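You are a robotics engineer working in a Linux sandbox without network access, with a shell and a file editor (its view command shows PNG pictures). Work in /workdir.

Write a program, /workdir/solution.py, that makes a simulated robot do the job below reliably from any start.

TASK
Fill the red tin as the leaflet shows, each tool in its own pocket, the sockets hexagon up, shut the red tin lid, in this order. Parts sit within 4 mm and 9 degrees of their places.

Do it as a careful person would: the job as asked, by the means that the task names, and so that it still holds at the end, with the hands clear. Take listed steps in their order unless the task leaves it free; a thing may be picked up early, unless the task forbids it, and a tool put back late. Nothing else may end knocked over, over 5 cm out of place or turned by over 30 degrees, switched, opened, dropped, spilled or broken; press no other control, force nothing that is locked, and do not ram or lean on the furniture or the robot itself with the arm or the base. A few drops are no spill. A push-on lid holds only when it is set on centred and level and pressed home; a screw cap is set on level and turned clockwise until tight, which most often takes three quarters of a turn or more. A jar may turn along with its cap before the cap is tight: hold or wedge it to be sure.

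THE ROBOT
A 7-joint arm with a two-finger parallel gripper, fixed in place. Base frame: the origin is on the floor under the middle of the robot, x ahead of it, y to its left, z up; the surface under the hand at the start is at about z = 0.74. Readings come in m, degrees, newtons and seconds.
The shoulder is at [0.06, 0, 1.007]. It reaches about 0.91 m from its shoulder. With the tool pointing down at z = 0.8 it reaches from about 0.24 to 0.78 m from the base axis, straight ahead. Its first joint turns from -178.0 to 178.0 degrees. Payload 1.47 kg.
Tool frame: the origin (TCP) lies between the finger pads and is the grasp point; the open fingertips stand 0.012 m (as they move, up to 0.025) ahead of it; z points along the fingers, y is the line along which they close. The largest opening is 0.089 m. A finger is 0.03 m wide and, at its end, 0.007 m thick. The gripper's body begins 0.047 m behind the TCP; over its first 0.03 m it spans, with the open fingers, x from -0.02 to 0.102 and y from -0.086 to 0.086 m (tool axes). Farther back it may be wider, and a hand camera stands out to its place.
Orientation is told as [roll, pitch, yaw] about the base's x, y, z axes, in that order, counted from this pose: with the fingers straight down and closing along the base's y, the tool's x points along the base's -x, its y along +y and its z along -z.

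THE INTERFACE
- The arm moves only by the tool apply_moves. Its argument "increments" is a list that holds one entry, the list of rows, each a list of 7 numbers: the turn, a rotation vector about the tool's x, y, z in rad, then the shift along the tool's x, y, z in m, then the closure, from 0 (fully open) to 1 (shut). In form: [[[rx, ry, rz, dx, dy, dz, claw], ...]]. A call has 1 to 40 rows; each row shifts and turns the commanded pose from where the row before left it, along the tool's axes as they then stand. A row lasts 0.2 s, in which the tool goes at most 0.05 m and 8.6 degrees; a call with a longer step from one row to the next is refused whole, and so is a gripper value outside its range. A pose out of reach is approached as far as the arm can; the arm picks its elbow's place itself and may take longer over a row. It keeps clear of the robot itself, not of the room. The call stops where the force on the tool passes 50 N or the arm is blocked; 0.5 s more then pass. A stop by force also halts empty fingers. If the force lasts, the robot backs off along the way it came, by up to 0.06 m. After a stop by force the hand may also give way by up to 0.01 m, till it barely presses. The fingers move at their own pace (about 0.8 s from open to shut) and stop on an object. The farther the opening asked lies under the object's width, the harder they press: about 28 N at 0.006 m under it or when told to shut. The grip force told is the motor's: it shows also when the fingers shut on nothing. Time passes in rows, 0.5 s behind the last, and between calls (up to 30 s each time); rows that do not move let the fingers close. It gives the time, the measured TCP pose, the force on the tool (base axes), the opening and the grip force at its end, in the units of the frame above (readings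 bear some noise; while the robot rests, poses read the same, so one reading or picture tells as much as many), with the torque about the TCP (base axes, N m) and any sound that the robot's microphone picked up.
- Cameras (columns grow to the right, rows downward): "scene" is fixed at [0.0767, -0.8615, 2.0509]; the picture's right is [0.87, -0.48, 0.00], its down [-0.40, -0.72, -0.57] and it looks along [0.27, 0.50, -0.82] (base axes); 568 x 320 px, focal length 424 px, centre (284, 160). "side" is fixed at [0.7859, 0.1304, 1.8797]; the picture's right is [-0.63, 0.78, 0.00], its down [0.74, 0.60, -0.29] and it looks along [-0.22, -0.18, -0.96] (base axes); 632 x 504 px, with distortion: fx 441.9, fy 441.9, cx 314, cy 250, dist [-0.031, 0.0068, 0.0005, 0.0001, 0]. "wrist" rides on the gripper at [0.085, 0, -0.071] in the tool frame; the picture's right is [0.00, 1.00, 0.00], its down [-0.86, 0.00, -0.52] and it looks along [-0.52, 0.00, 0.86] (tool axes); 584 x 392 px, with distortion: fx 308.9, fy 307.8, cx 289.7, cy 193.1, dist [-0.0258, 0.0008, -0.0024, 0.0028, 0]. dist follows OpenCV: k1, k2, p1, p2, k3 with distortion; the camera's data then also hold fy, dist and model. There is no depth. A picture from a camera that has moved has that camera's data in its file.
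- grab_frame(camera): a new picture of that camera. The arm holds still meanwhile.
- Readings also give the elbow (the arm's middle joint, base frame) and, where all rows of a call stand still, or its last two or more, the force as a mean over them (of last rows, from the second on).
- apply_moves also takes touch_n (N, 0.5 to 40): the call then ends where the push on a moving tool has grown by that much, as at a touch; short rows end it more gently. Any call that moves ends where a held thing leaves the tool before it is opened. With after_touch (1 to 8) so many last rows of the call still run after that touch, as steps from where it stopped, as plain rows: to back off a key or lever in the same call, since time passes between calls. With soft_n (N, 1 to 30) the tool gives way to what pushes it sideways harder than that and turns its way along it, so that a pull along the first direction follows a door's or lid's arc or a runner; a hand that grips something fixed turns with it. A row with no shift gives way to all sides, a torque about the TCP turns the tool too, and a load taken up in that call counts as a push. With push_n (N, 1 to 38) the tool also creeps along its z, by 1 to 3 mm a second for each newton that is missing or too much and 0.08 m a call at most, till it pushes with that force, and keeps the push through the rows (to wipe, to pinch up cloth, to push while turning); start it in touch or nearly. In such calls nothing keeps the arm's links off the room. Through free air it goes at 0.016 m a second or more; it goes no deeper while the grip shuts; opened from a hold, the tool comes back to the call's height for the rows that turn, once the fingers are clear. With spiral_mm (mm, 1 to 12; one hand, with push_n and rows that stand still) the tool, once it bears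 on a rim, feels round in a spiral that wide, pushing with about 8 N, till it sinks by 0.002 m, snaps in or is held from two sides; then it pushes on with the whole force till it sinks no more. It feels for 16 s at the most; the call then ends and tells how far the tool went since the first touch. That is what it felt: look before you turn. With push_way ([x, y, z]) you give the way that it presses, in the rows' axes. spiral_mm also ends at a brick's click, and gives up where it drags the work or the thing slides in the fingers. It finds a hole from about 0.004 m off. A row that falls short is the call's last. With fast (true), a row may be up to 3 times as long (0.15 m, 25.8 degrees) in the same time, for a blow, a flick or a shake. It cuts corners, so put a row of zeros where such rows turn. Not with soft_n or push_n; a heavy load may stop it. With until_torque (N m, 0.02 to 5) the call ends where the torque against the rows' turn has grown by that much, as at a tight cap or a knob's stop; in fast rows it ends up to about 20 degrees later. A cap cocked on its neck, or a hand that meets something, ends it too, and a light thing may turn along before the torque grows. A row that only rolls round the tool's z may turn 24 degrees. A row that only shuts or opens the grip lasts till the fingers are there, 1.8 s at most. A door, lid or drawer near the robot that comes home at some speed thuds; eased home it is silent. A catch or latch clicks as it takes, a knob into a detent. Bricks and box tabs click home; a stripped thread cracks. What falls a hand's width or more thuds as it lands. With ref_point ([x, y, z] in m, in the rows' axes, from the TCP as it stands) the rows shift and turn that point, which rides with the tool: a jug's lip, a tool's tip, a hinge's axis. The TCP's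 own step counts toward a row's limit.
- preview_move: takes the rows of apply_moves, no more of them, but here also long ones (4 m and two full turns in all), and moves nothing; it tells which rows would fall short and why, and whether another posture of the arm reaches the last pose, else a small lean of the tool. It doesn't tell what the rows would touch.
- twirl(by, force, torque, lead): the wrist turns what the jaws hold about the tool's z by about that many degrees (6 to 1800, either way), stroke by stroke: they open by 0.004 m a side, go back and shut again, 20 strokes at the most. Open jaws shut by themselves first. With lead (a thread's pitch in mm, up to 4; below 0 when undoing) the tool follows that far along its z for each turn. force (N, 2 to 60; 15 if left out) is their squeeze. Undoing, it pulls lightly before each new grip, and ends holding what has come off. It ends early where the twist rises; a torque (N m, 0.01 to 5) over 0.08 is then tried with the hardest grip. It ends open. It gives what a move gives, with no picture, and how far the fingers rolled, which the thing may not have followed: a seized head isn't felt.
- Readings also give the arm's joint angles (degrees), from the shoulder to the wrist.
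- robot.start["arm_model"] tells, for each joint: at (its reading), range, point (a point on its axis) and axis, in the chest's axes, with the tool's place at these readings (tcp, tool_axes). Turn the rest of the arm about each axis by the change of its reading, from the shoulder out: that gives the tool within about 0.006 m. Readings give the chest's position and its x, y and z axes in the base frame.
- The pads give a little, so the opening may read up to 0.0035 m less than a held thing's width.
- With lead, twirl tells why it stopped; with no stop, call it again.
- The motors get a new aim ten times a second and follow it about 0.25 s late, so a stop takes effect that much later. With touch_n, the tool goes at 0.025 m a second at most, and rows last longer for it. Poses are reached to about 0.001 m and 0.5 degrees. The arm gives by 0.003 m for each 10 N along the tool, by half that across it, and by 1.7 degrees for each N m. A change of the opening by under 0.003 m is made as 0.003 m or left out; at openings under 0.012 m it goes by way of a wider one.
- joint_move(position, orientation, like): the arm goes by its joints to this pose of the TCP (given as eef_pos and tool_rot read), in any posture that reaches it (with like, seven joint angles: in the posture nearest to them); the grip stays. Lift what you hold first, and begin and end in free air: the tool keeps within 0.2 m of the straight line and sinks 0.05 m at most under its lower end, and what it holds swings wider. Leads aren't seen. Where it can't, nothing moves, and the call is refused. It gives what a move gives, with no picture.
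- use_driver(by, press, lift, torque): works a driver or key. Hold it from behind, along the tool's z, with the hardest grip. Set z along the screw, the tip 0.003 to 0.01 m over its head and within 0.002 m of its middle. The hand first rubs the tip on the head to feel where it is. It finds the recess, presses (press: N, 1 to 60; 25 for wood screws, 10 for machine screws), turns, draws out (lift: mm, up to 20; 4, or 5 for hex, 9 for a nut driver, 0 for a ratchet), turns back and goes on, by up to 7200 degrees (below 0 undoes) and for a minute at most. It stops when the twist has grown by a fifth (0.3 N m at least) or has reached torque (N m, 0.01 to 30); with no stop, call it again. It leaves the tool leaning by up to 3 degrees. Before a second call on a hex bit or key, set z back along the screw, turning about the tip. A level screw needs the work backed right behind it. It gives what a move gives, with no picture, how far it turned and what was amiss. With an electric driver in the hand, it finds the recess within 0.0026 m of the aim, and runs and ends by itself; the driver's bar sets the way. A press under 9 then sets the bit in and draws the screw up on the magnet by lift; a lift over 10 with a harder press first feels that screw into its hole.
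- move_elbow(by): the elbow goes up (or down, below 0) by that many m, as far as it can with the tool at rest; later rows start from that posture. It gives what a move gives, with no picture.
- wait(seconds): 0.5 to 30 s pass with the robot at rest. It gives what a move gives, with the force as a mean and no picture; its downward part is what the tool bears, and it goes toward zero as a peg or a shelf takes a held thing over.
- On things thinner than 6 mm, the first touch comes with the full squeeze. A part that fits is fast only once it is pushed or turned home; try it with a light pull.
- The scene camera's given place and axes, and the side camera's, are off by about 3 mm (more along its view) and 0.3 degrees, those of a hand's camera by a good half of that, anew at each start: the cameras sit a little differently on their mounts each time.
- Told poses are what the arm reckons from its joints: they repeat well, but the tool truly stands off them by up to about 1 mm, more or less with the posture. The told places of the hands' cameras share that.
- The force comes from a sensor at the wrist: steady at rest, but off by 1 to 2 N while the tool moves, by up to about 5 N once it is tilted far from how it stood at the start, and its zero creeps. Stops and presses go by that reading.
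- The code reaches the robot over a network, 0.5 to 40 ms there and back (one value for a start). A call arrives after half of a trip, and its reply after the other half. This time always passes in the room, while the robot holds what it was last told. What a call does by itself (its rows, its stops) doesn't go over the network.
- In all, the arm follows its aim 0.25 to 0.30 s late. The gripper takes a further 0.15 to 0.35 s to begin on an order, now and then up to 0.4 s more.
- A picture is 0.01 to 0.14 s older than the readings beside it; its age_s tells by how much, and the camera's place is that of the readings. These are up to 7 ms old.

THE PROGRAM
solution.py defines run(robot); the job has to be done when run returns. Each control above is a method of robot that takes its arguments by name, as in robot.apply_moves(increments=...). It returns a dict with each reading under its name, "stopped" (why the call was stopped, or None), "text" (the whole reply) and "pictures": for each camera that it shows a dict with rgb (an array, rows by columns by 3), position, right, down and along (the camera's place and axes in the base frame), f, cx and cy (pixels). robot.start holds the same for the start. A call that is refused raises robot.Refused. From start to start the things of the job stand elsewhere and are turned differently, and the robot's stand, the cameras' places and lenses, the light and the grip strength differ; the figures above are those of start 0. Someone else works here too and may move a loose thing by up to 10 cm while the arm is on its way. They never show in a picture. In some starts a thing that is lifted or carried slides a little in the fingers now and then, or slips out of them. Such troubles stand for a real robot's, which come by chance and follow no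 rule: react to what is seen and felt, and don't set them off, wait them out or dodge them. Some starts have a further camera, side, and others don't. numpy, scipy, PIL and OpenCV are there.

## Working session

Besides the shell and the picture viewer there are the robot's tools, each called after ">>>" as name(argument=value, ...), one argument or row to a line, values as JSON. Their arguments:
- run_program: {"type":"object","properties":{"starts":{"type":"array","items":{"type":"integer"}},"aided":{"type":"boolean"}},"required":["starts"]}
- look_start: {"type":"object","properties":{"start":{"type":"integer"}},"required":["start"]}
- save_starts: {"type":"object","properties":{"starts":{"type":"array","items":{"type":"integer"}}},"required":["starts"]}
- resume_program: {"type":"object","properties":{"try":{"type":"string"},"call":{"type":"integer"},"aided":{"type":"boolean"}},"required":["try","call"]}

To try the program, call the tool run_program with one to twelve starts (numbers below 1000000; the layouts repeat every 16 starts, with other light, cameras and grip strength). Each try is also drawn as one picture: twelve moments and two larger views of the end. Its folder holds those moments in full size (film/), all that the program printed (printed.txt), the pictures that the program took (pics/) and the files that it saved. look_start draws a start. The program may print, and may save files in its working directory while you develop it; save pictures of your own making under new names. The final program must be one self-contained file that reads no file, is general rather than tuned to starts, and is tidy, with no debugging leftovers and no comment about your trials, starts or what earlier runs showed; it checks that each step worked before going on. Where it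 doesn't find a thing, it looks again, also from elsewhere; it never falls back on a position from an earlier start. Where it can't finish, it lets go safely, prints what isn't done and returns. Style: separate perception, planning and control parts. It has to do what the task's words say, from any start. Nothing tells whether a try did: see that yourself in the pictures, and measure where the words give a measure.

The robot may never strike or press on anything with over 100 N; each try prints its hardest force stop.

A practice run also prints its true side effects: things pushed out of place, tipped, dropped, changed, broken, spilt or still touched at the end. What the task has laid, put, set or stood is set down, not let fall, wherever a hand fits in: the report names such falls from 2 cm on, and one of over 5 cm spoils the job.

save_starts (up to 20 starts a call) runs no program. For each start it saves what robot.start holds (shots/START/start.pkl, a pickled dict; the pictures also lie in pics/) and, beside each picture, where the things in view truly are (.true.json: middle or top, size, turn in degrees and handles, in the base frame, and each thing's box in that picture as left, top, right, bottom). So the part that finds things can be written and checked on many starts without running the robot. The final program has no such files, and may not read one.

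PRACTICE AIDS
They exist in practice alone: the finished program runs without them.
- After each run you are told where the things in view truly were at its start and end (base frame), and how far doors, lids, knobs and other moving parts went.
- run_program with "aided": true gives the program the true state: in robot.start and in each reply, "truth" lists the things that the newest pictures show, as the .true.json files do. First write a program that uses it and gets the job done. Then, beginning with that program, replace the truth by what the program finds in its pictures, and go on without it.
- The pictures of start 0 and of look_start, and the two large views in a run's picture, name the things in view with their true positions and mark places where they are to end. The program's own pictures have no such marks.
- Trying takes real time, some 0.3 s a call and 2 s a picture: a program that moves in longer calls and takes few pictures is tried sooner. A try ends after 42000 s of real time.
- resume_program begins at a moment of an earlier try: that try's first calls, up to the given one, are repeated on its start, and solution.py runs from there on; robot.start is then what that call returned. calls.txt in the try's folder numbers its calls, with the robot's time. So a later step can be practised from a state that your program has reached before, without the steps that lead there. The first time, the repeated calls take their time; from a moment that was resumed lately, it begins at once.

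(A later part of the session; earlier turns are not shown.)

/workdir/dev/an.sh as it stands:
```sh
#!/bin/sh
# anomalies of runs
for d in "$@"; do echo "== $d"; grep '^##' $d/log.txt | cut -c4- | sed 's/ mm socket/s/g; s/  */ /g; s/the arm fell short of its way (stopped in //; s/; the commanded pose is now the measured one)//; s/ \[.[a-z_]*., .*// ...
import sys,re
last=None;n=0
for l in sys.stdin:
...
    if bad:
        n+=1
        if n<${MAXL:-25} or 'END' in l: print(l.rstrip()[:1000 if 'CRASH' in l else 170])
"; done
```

>>> run_program(
  starts=[144,145,146,147,148,149,150,151],
)

```text
start 144: the program ran to its end; ended at 1441 s after 741 calls; force stops 0; side effects: none; picture: runs/028_start144/film.png
truly, at the start (base frame, m): twenty-two millimetre chrome socket middle [0.747, 0.106, 0.767], turned -126.0 degrees; nineteen millimetre chrome socket middle [0.411, -0.107, 0.755], turned -107.0 degrees; seventeen millimetre chrome socket middle [0.51, -0.003, 0.767], turned -30.0 degrees; fifteen millimetre chrome socket middle [0.628, -0.056, 0.767], turned 8.0 degrees; fourteen millimetre chrome socket middle [0.452, 0.172, 0.755], turned -54.0 degrees; thirteen millimetre chrome socket middle [0.519, 0.152, 0.749], turned -180.0 degrees; twelve millimetre chrome socket middle [0.659, 0.023, 0.767], turned -32.0 degrees; eleven millimetre chrome socket middle [0.726, -0.052, 0.767], turned -166.0 degrees; ten millimetre chrome socket middle [0.474, 0.043, 0.767], turned -7.0 degrees; red cross bit middle [0.692, -0.017, 0.769], turned -90.0 degrees; yellow hex bit middle [0.692, 0.103, 0.769], turned -90.0 degrees; green star bit middle [0.692, 0.013, 0.769], turned -90.0 degrees; blue flat bit middle [0.692, -0.047, 0.769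], turned -90.0 degrees; orange square bit middle [0.692, 0.043, 0.769], turned -90.0 degrees; white triangle bit middle [0.692, 0.073, 0.769], turned -90.0 degrees; large knurled ratchet middle [0.581, -0.432, 0.771], turned 0.0 degrees
truly, at the end (base frame, m): twenty-two millimetre chrome socket middle [0.613, -0.111, 0.772], turned -96.0 degrees; nineteen millimetre chrome socket middle [0.614, -0.15, 0.772], turned -103.0 degrees; seventeen millimetre chrome socket middle [0.614, -0.185, 0.772], turned -30.0 degrees; fifteen millimetre chrome socket middle [0.612, -0.217, 0.772], turned -7.0 degrees; fourteen millimetre chrome socket middle [0.614, -0.248, 0.772], turned -68.0 degrees; thirteen millimetre chrome socket middle [0.614, -0.277, 0.772], turned 162.0 degrees; twelve millimetre chrome socket middle [0.613, -0.304, 0.772], turned -122.0 degrees; eleven millimetre chrome socket middle [0.613, -0.333, 0.772], turned -167.0 degrees; ten millimetre chrome socket middle [0.613, -0.358, 0.772], turned -6.0 degrees; large knurled ratchet middle [0.57, -0.188, 0.775], turned -90.0 degrees; small knurled ratchet middle [0.536, -0.168, 0.776], turned 90.0 degrees; long chrome extension middle [0.503, -0.172, 0.769], turned -90.0 degrees; short chrome extension middle [0.502, -0.312, 0.769], turned -91.0 degrees; red tin lid middle [0.555, -0.232, 0.791], turned to -0.0 degrees (shut 0.0, open 130.0); red tin middle [0.555, -0.232, 0.762], turned -90.0 degrees; grey work board middle [0.617, -0.232, 0.752], turned -90.0 degrees
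truly, parts that move: red tin lid turns from 0 (shut) to 130 (open) degrees: 130 at the start, -0 to 130 on the way, -0 at the end

start 145: the program ran to its end; ended at 1585 s after 829 calls; force stops 0; side effects: none; picture: runs/028_start145/film.png
truly, at the start (base frame, m): twenty-two millimetre chrome socket middle [0.633, 0.149, 0.767], turned 73.0 degrees; nineteen millimetre chrome socket middle [0.421, 0.204, 0.755], turned -83.0 degrees; seventeen millimetre chrome socket middle [0.421, 0.091, 0.755], turned -4.0 degrees; fifteen millimetre chrome socket middle [0.724, 0.073, 0.767], turned 16.0 degrees; fourteen millimetre chrome socket middle [0.487, 0.253, 0.75], turned 179.0 degrees; thirteen millimetre chrome socket middle [0.559, 0.135, 0.767], turned -90.0 degrees; twelve millimetre chrome socket middle [0.592, 0.207, 0.767], turned -18.0 degrees; eleven millimetre chrome socket middle [0.596, 0.059, 0.767], turned -138.0 degrees; ten millimetre chrome socket middle [0.487, 0.157, 0.767], turned -166.0 degrees; red cross bit middle [0.692, 0.083, 0.769], turned -90.0 degrees; yellow hex bit middle [0.692, 0.203, 0.769], turned -90.0 degrees; green star bit middle [0.692, 0.113, 0.769], turned -90.0 degrees; blue flat bit middle [0.692, 0.053, 0.769], turned -90.0 degrees; orange square bit middle [0.692, 0.143, 0.769], turned -90.0 degrees; white triangle bit middle [0.692, 0.173, 0.769], turned -90.0 degrees; large knurled ratchet middle [0.581, -0.332, 0.771], turned 0.0 degrees
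truly, at the end (base frame, m): twenty-two millimetre chrome socket middle [0.613, -0.012, 0.772], turned 73.0 degrees; nineteen millimetre chrome socket middle [0.614, -0.049, 0.772], turned -79.0 degrees; seventeen millimetre chrome socket middle [0.613, -0.085, 0.772], turned -2.0 degrees; fifteen millimetre chrome socket middle [0.613, -0.117, 0.772], turned -13.0 degrees; fourteen millimetre chrome socket middle [0.613, -0.148, 0.772], turned 48.0 degrees; thirteen millimetre chrome socket middle [0.613, -0.177, 0.772], turned -90.0 degrees; twelve millimetre chrome socket middle [0.613, -0.205, 0.772], turned -18.0 degrees; eleven millimetre chrome socket middle [0.613, -0.232, 0.772], turned -139.0 degrees; ten millimetre chrome socket middle [0.613, -0.258, 0.772], turned -166.0 degrees; large knurled ratchet middle [0.57, -0.089, 0.775], turned -90.0 degrees; small knurled ratchet middle [0.535, -0.068, 0.776], turned 90.0 degrees; long chrome extension middle [0.503, -0.072, 0.769], turned -90.0 degrees; short chrome extension middle [0.503, -0.211, 0.769], turned -90.0 degrees; red tin lid middle [0.555, -0.132, 0.791], turned to -0.0 degrees (shut 0.0, open 130.0); red tin middle [0.555, -0.132, 0.762], turned -90.0 degrees; grey work board middle [0.617, -0.132, 0.752], turned -90.0 degrees
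truly, parts that move: red tin lid turns from 0 (shut) to 130 (open) degrees: 130 at the start, -0 to 130 on the way, -0 at the end

start 146: the program ran to its end; ended at 1895 s after 1016 calls; force stops 0; side effects: none; picture: runs/028_start146/film.png
truly, at the start (base frame, m): twenty-two millimetre chrome socket middle [0.631, 0.206, 0.767], turned -59.0 degrees; nineteen millimetre chrome socket middle [0.525, 0.125, 0.767], turned -113.0 degrees; seventeen millimetre chrome socket middle [0.591, 0.13, 0.767], turned 104.0 degrees; fifteen millimetre chrome socket middle [0.648, 0.114, 0.767], turned -88.0 degrees; fourteen millimetre chrome socket middle [0.531, 0.224, 0.767], turned -4.0 degrees; thirteen millimetre chrome socket middle [0.473, 0.092, 0.755], turned -111.0 degrees; twelve millimetre chrome socket middle [0.621, 0.307, 0.749], turned 1.0 degrees; eleven millimetre chrome socket middle [0.704, 0.097, 0.767], turned -13.0 degrees; ten millimetre chrome socket middle [0.492, 0.314, 0.755], turned -153.0 degrees; blue flat bit middle [0.742, 0.103, 0.769], turned -90.0 degrees; large knurled ratchet middle [0.631, -0.282, 0.771], turned 0.0 degrees; small knurled ratchet middle [0.619, -0.334, 0.772], turned 0.0 degrees; long chrome extension middle [0.617, -0.377, 0.765], turned 0.0 degrees; short chrome extension middle [0.57, -0.491, 0.747], turned -38.0 degrees; red tin lid middle [0.753, -0.082, 0.822], turned to 130.0 degrees (shut 0.0, open 130.0); red tin middle [0.605, -0.082, 0.762], turned -90.0 degrees
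truly, at the end (base frame, m): twenty-two millimetre chrome socket middle [0.663, 0.038, 0.772], turned -59.0 degrees; nineteen millimetre chrome socket middle [0.663, 0.0, 0.772], turned -114.0 degrees; seventeen millimetre chrome socket middle [0.663, -0.035, 0.772], turned 104.0 degrees; fifteen millimetre chrome socket middle [0.663, -0.067, 0.772], turned -88.0 degrees; fourteen millimetre chrome socket middle [0.663, -0.098, 0.772], turned -4.0 degrees; thirteen millimetre chrome socket middle [0.662, -0.127, 0.772], turned -111.0 degrees; twelve millimetre chrome socket middle [0.663, -0.155, 0.772], turned -82.0 degrees; eleven millimetre chrome socket middle [0.663, -0.182, 0.772], turned -29.0 degrees; ten millimetre chrome socket middle [0.663, -0.209, 0.772], turned -23.0 degrees; large knurled ratchet middle [0.62, -0.039, 0.775], turned -90.0 degrees; small knurled ratchet middle [0.585, -0.018, 0.776], turned 90.0 degrees; long chrome extension middle [0.553, -0.022, 0.769], turned -90.0 degrees; short chrome extension middle [0.552, -0.162, 0.769], turned -90.0 degrees; red tin lid middle [0.604, -0.082, 0.791], turned to -0.0 degrees (shut 0.0, open 130.0); red tin middle [0.605, -0.082, 0.762], turned -90.0 degrees; grey work board middle [0.667, -0.082, 0.752], turned -90.0 degrees
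truly, parts that move: red tin lid turns from 0 (shut) to 130 (open) degrees: 130 at the start, -0 to 130 on the way, -0 at the end

start 147: the program ran to its end; ended at 2229 s after 1175 calls; force stops 0; side effects: none; picture: runs/028_start147/film.png
truly, at the start (base frame, m): twenty-two millimetre chrome socket middle [0.747, 0.088, 0.767], turned -70.0 degrees; nineteen millimetre chrome socket middle [0.42, -0.037, 0.753], turned 95.0 degrees; seventeen millimetre chrome socket middle [0.421, 0.078, 0.755], turned 146.0 degrees; fifteen millimetre chrome socket middle [0.638, 0.03, 0.767], turned 134.0 degrees; fourteen millimetre chrome socket middle [0.508, 0.096, 0.767], turned 11.0 degrees; thirteen millimetre chrome socket middle [0.524, -0.003, 0.767], turned -128.0 degrees; twelve millimetre chrome socket middle [0.751, 0.188, 0.755], turned 66.0 degrees; eleven millimetre chrome socket middle [0.659, -0.018, 0.767], turned 33.0 degrees; ten millimetre chrome socket middle [0.482, 0.21, 0.755], turned -173.0 degrees; red cross bit middle [0.692, 0.033, 0.769], turned -90.0 degrees; yellow hex bit middle [0.692, 0.153, 0.769], turned -90.0 degrees; green star bit middle [0.692, 0.063, 0.769], turned -90.0 degrees; blue flat bit middle [0.692, 0.003, 0.769], turned -90.0 degrees; orange square bit middle [0.692, 0.093, 0.769], turned -90.0 degrees; white triangle bit middle [0.692, 0.123, 0.769], turned -90.0 degrees; large knurled ratchet middle [0.581, -0.382, 0.771], turned 0.0 degrees
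truly, at the end (base frame, m): twenty-two millimetre chrome socket middle [0.611, -0.064, 0.772], turned -100.0 degrees; nineteen millimetre chrome socket middle [0.612, -0.102, 0.772], turned -32.0 degrees; seventeen millimetre chrome socket middle [0.612, -0.137, 0.772], turned 146.0 degrees; fifteen millimetre chrome socket middle [0.612, -0.169, 0.772], turned 130.0 degrees; fourteen millimetre chrome socket middle [0.612, -0.199, 0.772], turned -49.0 degrees; thirteen millimetre chrome socket middle [0.611, -0.229, 0.772], turned -113.0 degrees; twelve millimetre chrome socket middle [0.611, -0.257, 0.772], turned 81.0 degrees; eleven millimetre chrome socket middle [0.612, -0.283, 0.772], turned -26.0 degrees; ten millimetre chrome socket middle [0.612, -0.31, 0.772], turned 172.0 degrees; large knurled ratchet middle [0.568, -0.141, 0.775], turned -90.0 degrees; small knurled ratchet middle [0.533, -0.121, 0.776], turned 90.0 degrees; long chrome extension middle [0.502, -0.124, 0.769], turned -90.0 degrees; short chrome extension middle [0.502, -0.263, 0.769], turned -90.0 degrees; red tin lid middle [0.553, -0.184, 0.791], turned to -0.0 degrees (shut 0.0, open 130.0); red tin middle [0.553, -0.184, 0.762], turned -90.0 degrees; grey work board middle [0.617, -0.182, 0.752], turned -90.0 degrees
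truly, parts that move: red tin lid turns from 0 (shut) to 130 (open) degrees: 130 at the start, -0 to 130 on the way, -0 at the end

start 148: the program ran to its end; ended at 1340 s after 713 calls; force stops 0; side effects: none; picture: runs/028_start148/film.png
truly, at the start (base frame, m): twenty-two millimetre chrome socket middle [0.782, 0.086, 0.767], turned -90.0 degrees; nineteen millimetre chrome socket middle [0.575, 0.209, 0.753], turned 179.0 degrees; seventeen millimetre chrome socket middle [0.493, 0.058, 0.755], turned 153.0 degrees; fifteen millimetre chrome socket middle [0.776, -0.011, 0.767], turned -169.0 degrees; fourteen millimetre chrome socket middle [0.499, 0.226, 0.755], turned 171.0 degrees; thirteen millimetre chrome socket middle [0.475, 0.144, 0.755], turned -125.0 degrees; twelve millimetre chrome socket middle [0.659, 0.048, 0.767], turned 79.0 degrees; eleven millimetre chrome socket middle [0.616, -0.004, 0.767], turned -103.0 degrees; ten millimetre chrome socket middle [0.509, 0.123, 0.767], turned 6.0 degrees; yellow hex bit middle [0.742, 0.153, 0.769], turned -90.0 degrees; white triangle bit middle [0.742, 0.123, 0.769], turned -90.0 degrees; large knurled ratchet middle [0.631, -0.382, 0.771], turned 0.0 degrees; small knurled ratchet middle [0.619, -0.434, 0.772], turned 0.0 degrees; long chrome extension middle [0.432, -0.432, 0.747], turned 116.0 degrees; short chrome extension middle [0.534, -0.576, 0.747], turned 21.0 degrees; red tin lid middle [0.753, -0.182, 0.822], turned to 130.0 degrees (shut 0.0, open 130.0)
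truly, at the end (base frame, m): twenty-two millimetre chrome socket middle [0.664, -0.062, 0.772], turned -90.0 degrees; nineteen millimetre chrome socket middle [0.664, -0.1, 0.772], turned 155.0 degrees; seventeen millimetre chrome socket middle [0.664, -0.135, 0.772], turned 154.0 degrees; fifteen millimetre chrome socket middle [0.663, -0.167, 0.772], turned -169.0 degrees; fourteen millimetre chrome socket middle [0.664, -0.198, 0.772], turned 171.0 degrees; thirteen millimetre chrome socket middle [0.663, -0.226, 0.772], turned -170.0 degrees; twelve millimetre chrome socket middle [0.664, -0.254, 0.772], turned 79.0 degrees; eleven millimetre chrome socket middle [0.664, -0.282, 0.772], turned -119.0 degrees; ten millimetre chrome socket middle [0.664, -0.308, 0.772], turned 6.0 degrees; large knurled ratchet middle [0.62, -0.138, 0.775], turned -90.0 degrees; small knurled ratchet middle [0.585, -0.119, 0.776], turned 90.0 degrees; long chrome extension middle [0.552, -0.121, 0.769], turned -90.0 degrees; short chrome extension middle [0.554, -0.261, 0.769], turned -90.0 degrees; red tin lid middle [0.605, -0.182, 0.791], turned to -0.0 degrees (shut 0.0, open 130.0); red tin middle [0.605, -0.182, 0.762], turned -90.0 degrees; grey work board middle [0.667, -0.182, 0.752], turned -90.0 degrees
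truly, parts that move: red tin lid turns from 0 (shut) to 130 (open) degrees: 130 at the start, -0 to 130 on the way, -0 at the end

start 149: the program ran to its end; ended at 1264 s after 668 calls; force stops 0; side effects: none; picture: runs/028_start149/film.png
truly, at the start (base frame, m): twenty-two millimetre chrome socket middle [0.747, 0.115, 0.767], turned -102.0 degrees; nineteen millimetre chrome socket middle [0.428, 0.092, 0.755], turned 122.0 degrees; seventeen millimetre chrome socket middle [0.408, 0.036, 0.755], turned 173.0 degrees; fifteen millimetre chrome socket middle [0.637, 0.051, 0.767], turned 34.0 degrees; fourteen millimetre chrome socket middle [0.427, 0.176, 0.755], turned 33.0 degrees; thirteen millimetre chrome socket middle [0.531, 0.123, 0.767], turned -173.0 degrees; twelve millimetre chrome socket middle [0.673, 0.258, 0.749], turned -1.0 degrees; eleven millimetre chrome socket middle [0.59, 0.036, 0.767], turned 178.0 degrees; ten millimetre chrome socket middle [0.499, 0.135, 0.767], turned -90.0 degrees; red cross bit middle [0.692, 0.083, 0.769], turned -90.0 degrees; yellow hex bit middle [0.692, 0.203, 0.769], turned -90.0 degrees; green star bit middle [0.692, 0.113, 0.769], turned -90.0 degrees; blue flat bit middle [0.692, 0.053, 0.769], turned -90.0 degrees; orange square bit middle [0.692, 0.143, 0.769], turned -90.0 degrees; white triangle bit middle [0.692, 0.173, 0.769], turned -90.0 degrees; large knurled ratchet middle [0.581, -0.332, 0.771], turned 0.0 degrees
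truly, at the end (base frame, m): twenty-two millimetre chrome socket middle [0.613, -0.012, 0.772], turned -71.0 degrees; nineteen millimetre chrome socket middle [0.614, -0.049, 0.772], turned 122.0 degrees; seventeen millimetre chrome socket middle [0.613, -0.084, 0.772], turned 173.0 degrees; fifteen millimetre chrome socket middle [0.613, -0.117, 0.772], turned 19.0 degrees; fourteen millimetre chrome socket middle [0.614, -0.148, 0.772], turned 33.0 degrees; thirteen millimetre chrome socket middle [0.614, -0.177, 0.772], turned 112.0 degrees; twelve millimetre chrome socket middle [0.612, -0.205, 0.772], turned 165.0 degrees; eleven millimetre chrome socket middle [0.613, -0.232, 0.772], turned 133.0 degrees; ten millimetre chrome socket middle [0.613, -0.258, 0.772], turned -90.0 degrees; large knurled ratchet middle [0.569, -0.089, 0.775], turned -90.0 degrees; small knurled ratchet middle [0.536, -0.068, 0.776], turned 90.0 degrees; long chrome extension middle [0.504, -0.073, 0.769], turned -90.0 degrees; short chrome extension middle [0.504, -0.211, 0.769], turned -89.0 degrees; red tin lid middle [0.555, -0.132, 0.791], turned to -0.0 degrees (shut 0.0, open 130.0); red tin middle [0.555, -0.132, 0.762], turned -90.0 degrees; grey work board middle [0.617, -0.132, 0.752], turned -90.0 degrees
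truly, parts that move: red tin lid turns from 0 (shut) to 130 (open) degrees: 130 at the start, -0 to 130 on the way, -0 at the end

start 150: the program ran to its end; ended at 1144 s after 624 calls; force stops 0; side effects: none; picture: runs/028_start150/film.png
truly, at the start (base frame, m): twenty-two millimetre chrome socket middle [0.748, 0.286, 0.767], turned 51.0 degrees; nineteen millimetre chrome socket middle [0.533, 0.232, 0.767], turned -72.0 degrees; seventeen millimetre chrome socket middle [0.42, 0.168, 0.755], turned -32.0 degrees; fifteen millimetre chrome socket middle [0.594, 0.168, 0.767], turned -82.0 degrees; fourteen millimetre chrome socket middle [0.471, 0.301, 0.767], turned 33.0 degrees; thirteen millimetre chrome socket middle [0.52, 0.344, 0.755], turned -50.0 degrees; twelve millimetre chrome socket middle [0.658, 0.201, 0.767], turned 88.0 degrees; eleven millimetre chrome socket middle [0.731, 0.182, 0.767], turned 117.0 degrees; ten millimetre chrome socket middle [0.434, 0.258, 0.755], turned 83.0 degrees; red cross bit middle [0.692, 0.183, 0.769], turned -90.0 degrees; yellow hex bit middle [0.692, 0.303, 0.769], turned -90.0 degrees; green star bit middle [0.692, 0.213, 0.769], turned -90.0 degrees; blue flat bit middle [0.692, 0.153, 0.769], turned -90.0 degrees; orange square bit middle [0.692, 0.243, 0.769], turned -90.0 degrees; white triangle bit middle [0.692, 0.273, 0.769], turned -90.0 degrees; large knurled ratchet middle [0.58, -0.232, 0.771], turned 0.0 degrees
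truly, at the end (base frame, m): twenty-two millimetre chrome socket middle [0.613, 0.088, 0.772], turned 20.0 degrees; nineteen millimetre chrome socket middle [0.613, 0.05, 0.772], turned -72.0 degrees; seventeen millimetre chrome socket middle [0.613, 0.015, 0.772], turned -32.0 degrees; fifteen millimetre chrome socket middle [0.613, -0.016, 0.772], turned -82.0 degrees; fourteen millimetre chrome socket middle [0.613, -0.048, 0.772], turned 33.0 degrees; thirteen millimetre chrome socket middle [0.614, -0.077, 0.772], turned -50.0 degrees; twelve millimetre chrome socket middle [0.614, -0.105, 0.772], turned 178.0 degrees; eleven millimetre chrome socket middle [0.613, -0.132, 0.772], turned 72.0 degrees; ten millimetre chrome socket middle [0.613, -0.158, 0.772], turned 83.0 degrees; large knurled ratchet middle [0.57, 0.011, 0.775], turned -90.0 degrees; small knurled ratchet middle [0.535, 0.031, 0.776], turned 90.0 degrees; long chrome extension middle [0.504, 0.028, 0.769], turned -90.0 degrees; short chrome extension middle [0.503, -0.111, 0.769], turned -90.0 degrees; red tin lid middle [0.555, -0.032, 0.791], turned to -0.0 degrees (shut 0.0, open 130.0); red tin middle [0.555, -0.032, 0.762], turned -90.0 degrees; grey work board middle [0.617, -0.032, 0.752], turned -90.0 degrees
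truly, parts that move: red tin lid turns from 0 (shut) to 130 (open) degrees: 130 at the start, -0 to 130 on the way, -0 at the end

start 151: the program ran to its end; ended at 1222 s after 654 calls; force stops 0; side effects: none; picture: runs/028_start151/film.png
truly, at the start (base frame, m): twenty-two millimetre chrome socket middle [0.612, 0.208, 0.767], turned -54.0 degrees; nineteen millimetre chrome socket middle [0.538, 0.21, 0.767], turned 92.0 degrees; seventeen millimetre chrome socket middle [0.552, 0.266, 0.767], turned 83.0 degrees; fifteen millimetre chrome socket middle [0.749, 0.083, 0.767], turned 15.0 degrees; fourteen millimetre chrome socket middle [0.446, 0.283, 0.755], turned -30.0 degrees; thirteen millimetre chrome socket middle [0.434, -0.031, 0.755], turned 144.0 degrees; twelve millimetre chrome socket middle [0.75, 0.173, 0.767], turned 23.0 degrees; eleven millimetre chrome socket middle [0.583, 0.096, 0.767], turned -32.0 degrees; ten millimetre chrome socket middle [0.484, 0.3, 0.755], turned -120.0 degrees; red cross bit middle [0.692, 0.133, 0.769], turned -90.0 degrees; yellow hex bit middle [0.692, 0.253, 0.769], turned -90.0 degrees; green star bit middle [0.692, 0.163, 0.769], turned -90.0 degrees; blue flat bit middle [0.692, 0.103, 0.769], turned -90.0 degrees; orange square bit middle [0.692, 0.193, 0.769], turned -90.0 degrees; white triangle bit middle [0.692, 0.223, 0.769], turned -90.0 degrees; large knurled ratchet middle [0.58, -0.282, 0.771], turned 0.0 degrees
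truly, at the end (base frame, m): twenty-two millimetre chrome socket middle [0.613, 0.037, 0.772], turned -55.0 degrees; nineteen millimetre chrome socket middle [0.612, 0.0, 0.772], turned 92.0 degrees; seventeen millimetre chrome socket middle [0.613, -0.035, 0.772], turned 83.0 degrees; fifteen millimetre chrome socket middle [0.612, -0.067, 0.772], turned 15.0 degrees; fourteen millimetre chrome socket middle [0.613, -0.098, 0.772], turned 15.0 degrees; thirteen millimetre chrome socket middle [0.613, -0.127, 0.772], turned 144.0 degrees; twelve millimetre chrome socket middle [0.613, -0.155, 0.772], turned 39.0 degrees; eleven millimetre chrome socket middle [0.613, -0.182, 0.772], turned -62.0 degrees; ten millimetre chrome socket middle [0.614, -0.208, 0.772], turned -120.0 degrees; large knurled ratchet middle [0.57, -0.039, 0.775], turned -90.0 degrees; small knurled ratchet middle [0.535, -0.018, 0.776], turned 90.0 degrees; long chrome extension middle [0.503, -0.023, 0.769], turned -90.0 degrees; short chrome extension middle [0.502, -0.162, 0.769], turned -90.0 degrees; red tin lid middle [0.555, -0.082, 0.791], turned to -0.0 degrees (shut 0.0, open 130.0); red tin middle [0.555, -0.082, 0.762], turned -90.0 degrees; grey work board middle [0.617, -0.082, 0.752], turned -90.0 degrees
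truly, parts that move: red tin lid turns from 0 (shut) to 130 (open) degrees: 130 at the start, -0 to 130 on the way, -0 at the end
```

```bash
cd /workdir; sed -i "s/if l.startswith('survey'): last=1; l=l\[:110\]/if l.startswith('survey'): last=1; l=l[:28]/; s/s\/  \*\/ \/g;/s\/  *\/ \/g; s\/the arm fell short of its way (stopped in \/\/; s\/; the commanded pose is now the measured one)\/\/; s\/ \\\\[.[a-z_]*., .*\/\/;/" dev/an.sh; MAXL=16 dev/an.sh runs/028* | cut -c1-130; cat runs/028*/printed.txt
```

```text
== runs/028_start144
study 3 views NOTHING at [-144.7 125. -14.3]
survey 22 loose, 19 missing,
study 3 views NOTHING at [65.5 -111.4 15. ]
study 3 views NOTHING at [62. -82. 3.]
study 3 views NOTHING at [65.2 -63.2 15. ]
END 741 calls 200 pics 1441.4 s
== runs/028_start145
SETBACK 19mmsocke row 5: the held thing left the tool call 174 pic 57
survey 18 loose, 18 missing,
in_its_seat NOTSEATED checkseat short extension [-51.9 -79.5 -0.3] ax [-0.0, 1.0, 0.0]
survey 1 loose, 1 missing, r
END 829 calls 235 pics 1585.2 s
== runs/028_start146
SETBACK 22mmsocke row 10: the held thing left the tool call 123 pic 49
survey 19 loose, 19 missing,
SETBACK 12mmsocke row 12: the held thing left the tool call 388 pic 125
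survey 13 loose, 13 missing,
SETBACK 10mmsocke row 14: the held thing left the tool call 498 pic 160
survey 11 loose, 11 missing,
SETBACK 10mmsocke row 16: the held thing left the tool call 569 pic 184
survey 11 loose, 11 missing,
END 1016 calls 296 pics 1895.0 s
== runs/028_start147
survey 21 loose, 19 missing,
study 3 views NOTHING at [64.5 -63.2 15. ]
confirm REFUTED 19s [-134.7 144.7 -16.5] ax [-0.99, -0.13, -0.01]
SETBACK 22mmsocke the tool is no longer where it was seen call 256 pic 104
study 4 views NOTHING at [-134.7 144.7 -16.5]
in_its_seat NOTSEATED checktin 14s [57.9 -15.6 3. ] ax [0.0, 0.0, 1.0]
in_its_seat NOTSEATED checkseat 14s [57.9 -15.6 3. ] ax [0.0, 0.0, 1.0]
in_its_seat NOTSEATED checktin 13s [57.9 -44.8 3. ] ax [0.0, 0.0, 1.0]
in_its_seat NOTSEATED checktin 11s [57.9 -100.1 3. ] ax [0.0, 0.0, 1.0]
in_its_seat NOTSEATED checkseat 11s [57.9 -100.1 3. ] ax [0.0, 0.0, 1.0]
survey 2 loose, 2 missing, r
SETBACK 14mmsocke the fingers did not close on the tool as they should call 865 pic 241
study 3 views NOTHING at [-51.9 -201.8 2. ]
survey 2 loose, 2 missing, r
in_its_seat NOTSEATED checkseat 14s [57.9 -15.6 3. ] ax [0.0, 0.0, 1.0]
END 1175 calls 312 pics 2229.5 s
== runs/028_start148
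SETBACK largeratc the tool does not go into its pocket call 544 pic 140
in_its_seat NOTSEATED checkseat large ratchet [14.1 43.4 -1. ] ax [0.0, -1.0, 0.0]
END 713 calls 181 pics 1340.2 s
== runs/028_start149
END 668 calls 174 pics 1264.0 s
== runs/028_start150
END 624 calls 164 pics 1144.4 s
== runs/028_start151
END 654 calls 173 pics 1222.2 s
```

```bash
cd /workdir; ls runs | tail -12; wc -l src/*; cat dev/an.sh; cat dev/sh.sh; cat dev/build.sh
```

```text
027_start140
027_start141
027_start142
027_start143
028_start144
028_start145
028_start146
028_start147
028_start148
028_start149
028_start150
028_start151
   143 src/a_geometry.py
   166 src/b_kit.py
   187 src/c_views.py
   179 src/d_evidence.py
   189 src/e_parts.py
   211 src/f_details.py
   445 src/p_planning.py
    96 src/r_arm.py
   350 src/s_job.py
    74 src/t_lid.py
  2040 total
#!/bin/sh
# anomalies of runs
for d in "$@"; do echo "== $d"; grep '^##' $d/log.txt | cut -c4- | sed 's/ mm socket/s/g; s/  */ /g; s/the arm fell short of its way (stopped in //; s/; the commanded pose is now the measured one)//; s/ \[.[a-z_]*., .*//; s/\[ /[/g' | python3 -c "
import sys,re
last=None;n=0
for l in sys.stdin:
    bad=any(w in l for w in ('SETBACK','NOTHING','NOPLAN','NOTSEATED','REFUTED','END','False','None','CRASH','CUT OFF','REPORT')) or (l.startswith('survey') and last)
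    if l.startswith('survey'): last=1; l=l[:28]+'\n'
    if bad:
        n+=1
        if n<${MAXL:-25} or 'END' in l: print(l.rstrip()[:1000 if 'CRASH' in l else 170])
"; done
#!/bin/sh
# condensed ## log with picture numbers
grep -E '^##|pic ' $1/log.txt | sed 's/^## //; s/ mm socket/s/g; s/  */ /g; s/\[ /[/g; s/ax \[0.0, 0.0, 1.0\] //' | awk '/ pic /{if($2=="pic"){printf "p%s ",$3; next}} {print}' | cut -c1-${W:-190}
#!/bin/sh
cd /workdir; cat src/[a-y]_*.py $@ > solution.py; python3 -m py_compile solution.py && (python3 -m pyflakes solution.py 2>/dev/null; wc -l solution.py)
```

```bash
cd /workdir; cat src/s_job.py
```

```text
# ======================================================================================
# Control: the job
# ======================================================================================

HOME = Pose(np.array([0.52, 0.0, 1.12]), attitude(180, 20))
STEPS_PER_TOOL = 12
TOUCH = 3.0
# Camera places over the tin, with the tool's yaw and pitch, that tell the camera's mount from the tin's place.
CALIBRATION_VIEWS = (((0, 0, 0.22), 180, 15), ((-0.015, -0.14, 0.18), 90, 0), ((-0.015, -0.02, 0.18), 90, 0),
                     ((-0.015, 0.04, 0.18), 270, 0), ((-0.015, 0.16, 0.18), 270, 0))
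SURVEY_PLACES = ([(0.14, 0.24), (0.14, 0.42)] + [(-0.03, v) for v in (0.44, 0.22, 0, -0.22, -0.44)]
                 + [(0.14, -0.24), (0.14, -0.42)] + [(-0.2, v) for v in (-0.44, -0.22, 0, 0.22, 0.44)])


class Job:
    """Keeps track of where the tools are and brings them into the tin one by one."""

    def __init__(self, robot):
        self.arm = Arm(robot)
        self.bench = None
        self.loose, self.seated = [], {}
        self.held = None            # the part between the fingers, in the tool's frame
        self.vain_surveys = 0

    @property
    def tin(self):
        return self.bench.tin

    @property
    def missing(self):
        return [kind for kind in LEAFLET_ORDER if kind not in self.seated]

    def parts(self, but=None):
        return [sighting.part for sighting in self.loose if sighting is not but] + list(self.seated.values())

    def scene(self, but=None, lid_angle=LID_OPEN):
        return Scene(self.tin, self.parts(but), self.bench.fittings, lid_angle)

    # ---------------------------------------------------------------------- moving about

    def go(self, goal, scene=None, opening=None):
        """Travel to a tool pose, the empty fingers opening as given on the way."""
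        arm, scene = self.arm, scene or self.scene()
        widest = max(arm.opening, opening or 0)
        if self.held is None and 25 < arm.swivel < 70:
            arm.raise_elbow()
        way = scene.route(arm.aim, goal, widest, self.held)
        if self.held is None and (way is None or arm.swivel > 35):
            arm.travel(scene.route(arm.aim, HOME, arm.opening) or [arm.aim.moved(UP * 0.12)])
            arm.unwind(HOME)
            way = scene.route(HOME, goal, widest if opening is None else opening)
        if way is None:
            raise Setback("there is no clear way for the arm")
        arm.travel(way, opening=opening)

    def look_at(self, target, directions, distance, count=1):
        """So many views of a place, from the first directions that the camera can get to and that lie well apart."""
        views, taken, scene = [], [], self.scene()
        for direction in directions:
            if len(views) < count and all(angle_between(direction, other) > 17 for other in taken):
                tool = scene.lookout(target, direction, distance, self.arm.aim)
                if tool is not None:
                    with suppress(Setback):
                        self.go(tool, scene, FULL_OPENING)
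                        views.append(self.arm.look())
                        taken.append(direction)
        return views

    def look_closely(self, sighting):
        """Views from round a standing part, or across and along a lying one; from new sides after a failed grip."""
        part, anew = sighting.part, turn(UP, 20 * len(sighting.failed_grips))
        if part.standing:
            directions = sight_lines(anew @ self.tin.x, (100, 180, -100, 45, -45, 140, -140, 0))
            return self.look_at(part.pose.p + UP * 0.01, directions, 0.165, 3)
        directions = sight_lines(anew @ part.pose.y, (0, 90, 180, 270, 45, 135, 225, 315))
        return self.look_at(part.pose.p, directions, 0.21 if part.kind.half_length > 0.05 else 0.165, 4)

    def look_into_tin(self, place, distance):
        return self.look_at(self.tin.point(place), sight_lines(self.tin.x, (-140, 70, 140, -70, 180), 0.6), distance, 2)

    # ---------------------------------------------------------------------- finding things

    def get_bearings(self):
        """Find the tin, and measure its place together with the hand camera's mount."""
        arm = self.arm
        arm.set_opening(FULL_OPENING)
        for shift in ((0, 0, 0), (0, -0.15, 0), (0, 0.15, 0), (-0.08, -0.3, 0), (-0.08, 0.3, 0), (0.04, 0, -0.06)):
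            arm.unwind(HOME.moved(shift))
            tin = find_tin(arm.look())
            if tin is None:
                continue
            self.bench, views = Bench(tin), []
            for camera, yaw, pitch in CALIBRATION_VIEWS:
                axes = tin.R @ attitude(yaw, pitch)
                with suppress(Setback):
                    self.go(Pose(tin.point(camera) - axes @ CAMERA_MOUNT, axes))
                    views.append(arm.look())
            _, tin, misfit = calibrate(views, tin)
            if misfit < 0.6:
                self.bench = Bench(tin)
                arm.mount, tin, _ = calibrate(views, tin, self.feel_foam())
                self.bench = Bench(tin, tints=foam_tints([View(v.picture, v.opening, arm.mount) for v in views], tin))
                return
        raise Setback("the tin was not found")

    def feel_foam(self):
        """The foam's height by touch, or None if nothing is felt about where it was seen."""
        spot = Pose(self.tin.point((0, -0.045, fingertip_reach(0))), self.tin.R @ attitude(270))
        self.go(spot.moved(UP * 0.03), opening=0)
        self.arm.shift(-UP * 0.02)
        left = self.arm.feel(spot.moved(-UP * 6 * MM), TOUCH, 2 * MM)
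        height = self.arm.pose.p[2] - fingertip_reach(0)
        self.arm.shift(UP * 0.04)
        return height if 0 < left < 12 * MM else None

    def survey(self):
        """Look over the whole table for tools that are not accounted for; each time from other places."""
        offset = 0.06 * circle(3)[self.vain_surveys % 3] * (self.vain_surveys > 0)
        height = 0.3 - 0.03 * self.vain_surveys
        directions = [UP] + sight_lines(-self.tin.x, (0, 60, -60), 0.3)
        views = [view for u, v in SURVEY_PLACES
                 for view in self.look_at(self.tin.point((u, v, TABLE_W)) + offset, directions, height)]
        if not self.bench.fittings:
            self.bench = replace(self.bench, wood=wood_tone(views, self.tin))
            self.bench = replace(self.bench, fittings=find_fittings([Evidence(view, self.bench) for view in views], self.tin))
        found = find_parts(views, self.bench, WORK_AREA, self.missing, self.parts())
        self.loose += [Sighting(match.part) for match in found]

    def study(self, sighting):
        """Replace a sighting by what a close look shows there."""
        views = self.look_closely(sighting)
        self.loose.remove(sighting)
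        closer = study(views, self.bench, sighting.part.pose.p, self.missing, self.parts()) if views else None
        if closer:
            self.loose.append(replace(closer, failed_grips=sighting.failed_grips))

    def study_all(self, wanted):
        for sighting in sorted(self.loose, key=lambda s: s.part.pose.p[1]):
            if wanted(sighting.part) and not sighting.studied:
                self.study(sighting)

    def take_stock(self, kind):
        """The missing kinds that this one could be mistaken for, and close sightings of them."""
        def alike(other):
            return other is kind or (kind.upright and other.family == kind.family)

        kinds, surveyed = list(filter(alike, self.missing)), False
        while True:
            self.study_all(lambda part: alike(part.kind))
            sightings = [sighting for sighting in self.loose if alike(sighting.part.kind)]
            if len([s for s in sightings if len(s.failed_grips) < 4]) >= len(kinds):
                self.vain_surveys = 0
                return kinds, sightings
            self.vain_surveys += surveyed
            if self.vain_surveys >= 4:
                return kinds, sightings
            if self.vain_surveys == 1:
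                self.study_all(lambda part: True)       # it may have been taken for a tool of another family
            if self.vain_surveys == 2:
                self.loose = [s for s in self.loose if s.given_up]
            self.survey()
            surveyed = True

    # ---------------------------------------------------------------------- handling a tool

    def pick_up(self, sighting, transfer):
        """Take the part; False if the last look before the grip gives reason to think again."""
        arm, seen_at = self.arm, sighting.part.pose.p
        self.go(transfer.pick.moved(-transfer.pick.z * APPROACH), self.scene(sighting), transfer.opening)
        if not confirm(arm.look(), self.bench, sighting, self.parts(sighting)):
            raise Setback("the tool is no longer where it was seen")
        if transfer.to_seat and self.choose(transfer.part.kind) is not sighting:
            return False
        shift = sighting.part.pose.p - seen_at
        if arm.feel(transfer.pick.moved(shift), TOUCH, 4 * MM) > 2.5 * MM:
            raise Setback("the fingers met something on their way to the tool")
        if transfer.part.kind.family == "bit" and not transfer.part.standing:
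            self.skim_ground()
        arm.set_opening(0)
        if abs(arm.opening - transfer.width) > (1.5 if transfer.to_seat else 4) * MM:
            arm.set_opening(transfer.opening)
            raise Setback("the fingers did not close on the tool as they should")
        self.held = gripped(transfer.part.kind, arm.pose.inverse() @ transfer.part.pose.moved(shift))
        self.loose.remove(sighting)
        arm.shift(UP * LIFT)
        return True

    def skim_ground(self):
        """Bring the fingertips right down to the ground, so that they get under a thin part's middle."""
        planned = self.arm.aim
        if not self.arm.feel(planned.moved(-UP * 5 * MM), TOUCH, 1.5 * MM):
            self.arm.travel([planned])

    def draw_out(self, sighting):
        """Press the closed fingertips on a lying part and draw it into the open. False if there is no way to."""
        arm, part = self.arm, sighting.part
        drag = plan_drag(self.scene(sighting), HOME, part)
        if drag is None:
            return False
        touch, pull = drag
        with suppress(Setback):
            self.go(touch.moved(UP * HOVER - touch.z * APPROACH), opening=0)
            if arm.feel(touch.moved(UP * HOVER), TOUCH, 4 * MM) < 2 * MM:
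                stages = int(np.linalg.norm(pull) / (10 * MM)) + 1
                for _ in range(stages):
                    arm.feel(Pose(np.r_[arm.aim.p[:2], touch.p[2] - 10 * MM], touch.R), TOUCH, 1.5 * MM)
                    arm.shift(-UP * 1.5 * MM)
                    arm.feel(arm.aim.moved(pull / stages), 15, 4 * MM)
                    arm.shift(UP * 2.5 * MM)
                part = Part(part.kind, part.pose.moved((arm.pose.p - touch.p) * (0.85, 0.85, 0)))
            arm.shift(UP * HOVER - touch.z * APPROACH)
        self.loose.remove(sighting)
        self.loose.append(Sighting(part))
        return True

    def lower(self, tool, step=2.5 * MM):
        """Lower the load until it or a finger is borne; returns how far that is above the given pose."""
        self.arm.feel(tool.moved(-UP * 5 * MM), TOUCH, step)
        if self.arm.opening < 3 * MM:
            raise Setback("the tool slipped out of the fingers")
        return self.arm.pose.p[2] - tool.p[2]

    def release(self):
        part, self.held = Part(self.held.kind, self.arm.pose @ self.held.pose), None
        self.arm.set_opening(self.arm.opening + RELEASE_ROOM)
        self.arm.shift(UP * 0.035)
        return part

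    def set_down(self, place):
        """Set the load down on bare ground; it will be looked at afresh."""
        self.go(place.moved(UP * ABOVE))
        self.arm.shift(UP * (8 * MM - ABOVE))
        self.lower(place, 2 * MM)
        self.loose.append(Sighting(self.release()))

    def insert(self, transfer):
        """Put the load into its pocket, feeling round for it if need be, and let go."""
        arm, kind = self.arm, self.held.kind
        self.go(transfer.place.moved(UP * ABOVE))
        marks = [index for index, colour in enumerate([None] * len(SOCKETS) + list(RING_TABLE))
                 if all(other.colour != colour for other in self.seated)]
        goal = relocate_tin(arm.look(), self.tin, marks) @ self.tin.inverse() @ transfer.goal
        place = transfer.place.moved(goal.p - (transfer.place @ self.held.pose).p)
        depth = kind.sink - (transfer.goal.p - self.tin.point(kind.seat.p))[2]
        for offset in search_offsets(kind, goal):
            arm.travel([place.moved(offset + UP * (depth + 4 * MM))], 0.012)
            short = self.lower(place.moved(offset))
            if short < (depth - 3 * MM if kind.upright else 2 * MM):
                if short > 2 * MM:
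                    arm.feel(place.moved(offset), 12, 2 * MM)
                self.release()
                return
        arm.shift(UP * LIFT)
        raise Setback("the tool does not go into its pocket")

    def check_seat(self, kind):
        """Look into a pocket and note whether its tool is there."""
        part = Part(kind, self.tin @ kind.seat)
        self.seated.pop(kind, None)
        others = self.parts()
        views = self.look_into_tin(kind.seat.p, 0.21 if kind.half_length > 0.05 else 0.18)
        if views and in_its_seat(views, self.bench, kind, others):
            self.seated[kind] = part
        return kind in self.seated

    def let_go(self):
        """After a setback: set down what is still held, on bare ground if it can be, and lift the hand clear."""
        arm = self.arm
        if self.held is not None and arm.opening > 3 * MM:
            with suppress(Setback):
                part = Part(self.held.kind, arm.pose @ self.held.pose)
                place = next(iter(refuges(self.scene(), arm.aim, part, arm.opening)), None)
                if place is not None:
                    self.set_down(place)
        if self.held is not None and arm.opening > 3 * MM:
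            with suppress(Setback):
                self.lower(Pose(np.r_[arm.aim.p[:2], self.tin.p[2] + TABLE_W], arm.aim.R))
                self.loose.append(Sighting(self.release()))
        if self.held is not None:
            self.loose, self.held = [], None        # what fell may have knocked others over: all are sought anew
        with suppress(Setback):
            arm.shift(UP * max(self.tin.p[2] + 0.07 - arm.aim.p[2], 0))

    def choose(self, kind):
        """The sighting to handle next for the sake of this kind. Fallen sockets are stood up before any is sized."""
        kinds, sightings = self.take_stock(kind)
        fallen = [s for s in sightings if kind.family == "socket" and s.part.fallen and not s.given_up]
        return fallen[0] if fallen else identify(sightings, kinds, self.bench).get(kind)

    def carry_out(self, sighting, transfer):
        """Make one transfer; True if the part may now be in its pocket."""
        try:
            if not self.pick_up(sighting, transfer):
                return False
            if transfer.to_seat:
                self.insert(transfer)
            else:
                self.set_down(transfer.place)
            return transfer.to_seat
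        except Setback:
            sighting.studied = False
            sighting.failed_grips.append(transfer.pick)
            lost_at_seat = self.held is not None and np.linalg.norm(self.arm.pose.p - transfer.place.p) < 0.05
            self.let_go()
            return lost_at_seat and transfer.to_seat

    def put_away(self, kind):
        """Bring one tool into its pocket, by way of as many other moves as that takes."""
        for sighting in self.loose:
            sighting.out_of_reach = False
        for _ in range(STEPS_PER_TOOL):
            sighting = self.choose(kind)
            if sighting is None or sighting.given_up:
                return
            part = sighting.part if sighting.part.fallen else Part(kind, sighting.part.pose)
            if part.kind is kind and part.at_home(self.tin):
                self.loose.remove(sighting)
                self.seated[kind] = part
                return
            self.study_all(lambda other: np.linalg.norm(other.pose.p - part.pose.p) < 0.05 and other.kind.upright)
            transfer = plan_step(self.scene(sighting), HOME, part, sighting.failed_grips)
            if not part.standing and (transfer is None or len(sighting.failed_grips) == 2) and self.draw_out(sighting):
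                continue
            sighting.out_of_reach = transfer is None
            if transfer and self.carry_out(sighting, transfer) and self.check_seat(kind):
                return

    def fill(self):
        """Go through the leaflet's steps, then over the tin, and make up for what is amiss."""
        for _ in range(2):
            for step in LEAFLET_STEPS:
                for kind in step * 2:       # what was hemmed in at first may be free once the others have gone
                    if kind not in self.seated:
                        self.put_away(kind)
            self.check_tin()
            if not self.missing:
                return
            self.loose, self.vain_surveys = [], 0

    def check_tin(self):
        """Look over the whole tin, and more closely into each pocket that does not seem to hold its tool."""
        for middle in (-0.08, 0.08):
            views = self.look_into_tin((0, middle, 0), 0.23)
            for kind in LEAFLET_ORDER:
                if (kind.seat.p[1] > 0) == (middle > 0):
                    others = [part for part in self.seated.values() if part.kind is not kind]
                    if kind not in self.seated or not views or not in_its_seat(views, self.bench, kind, others):
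                        self.check_seat(kind)
```

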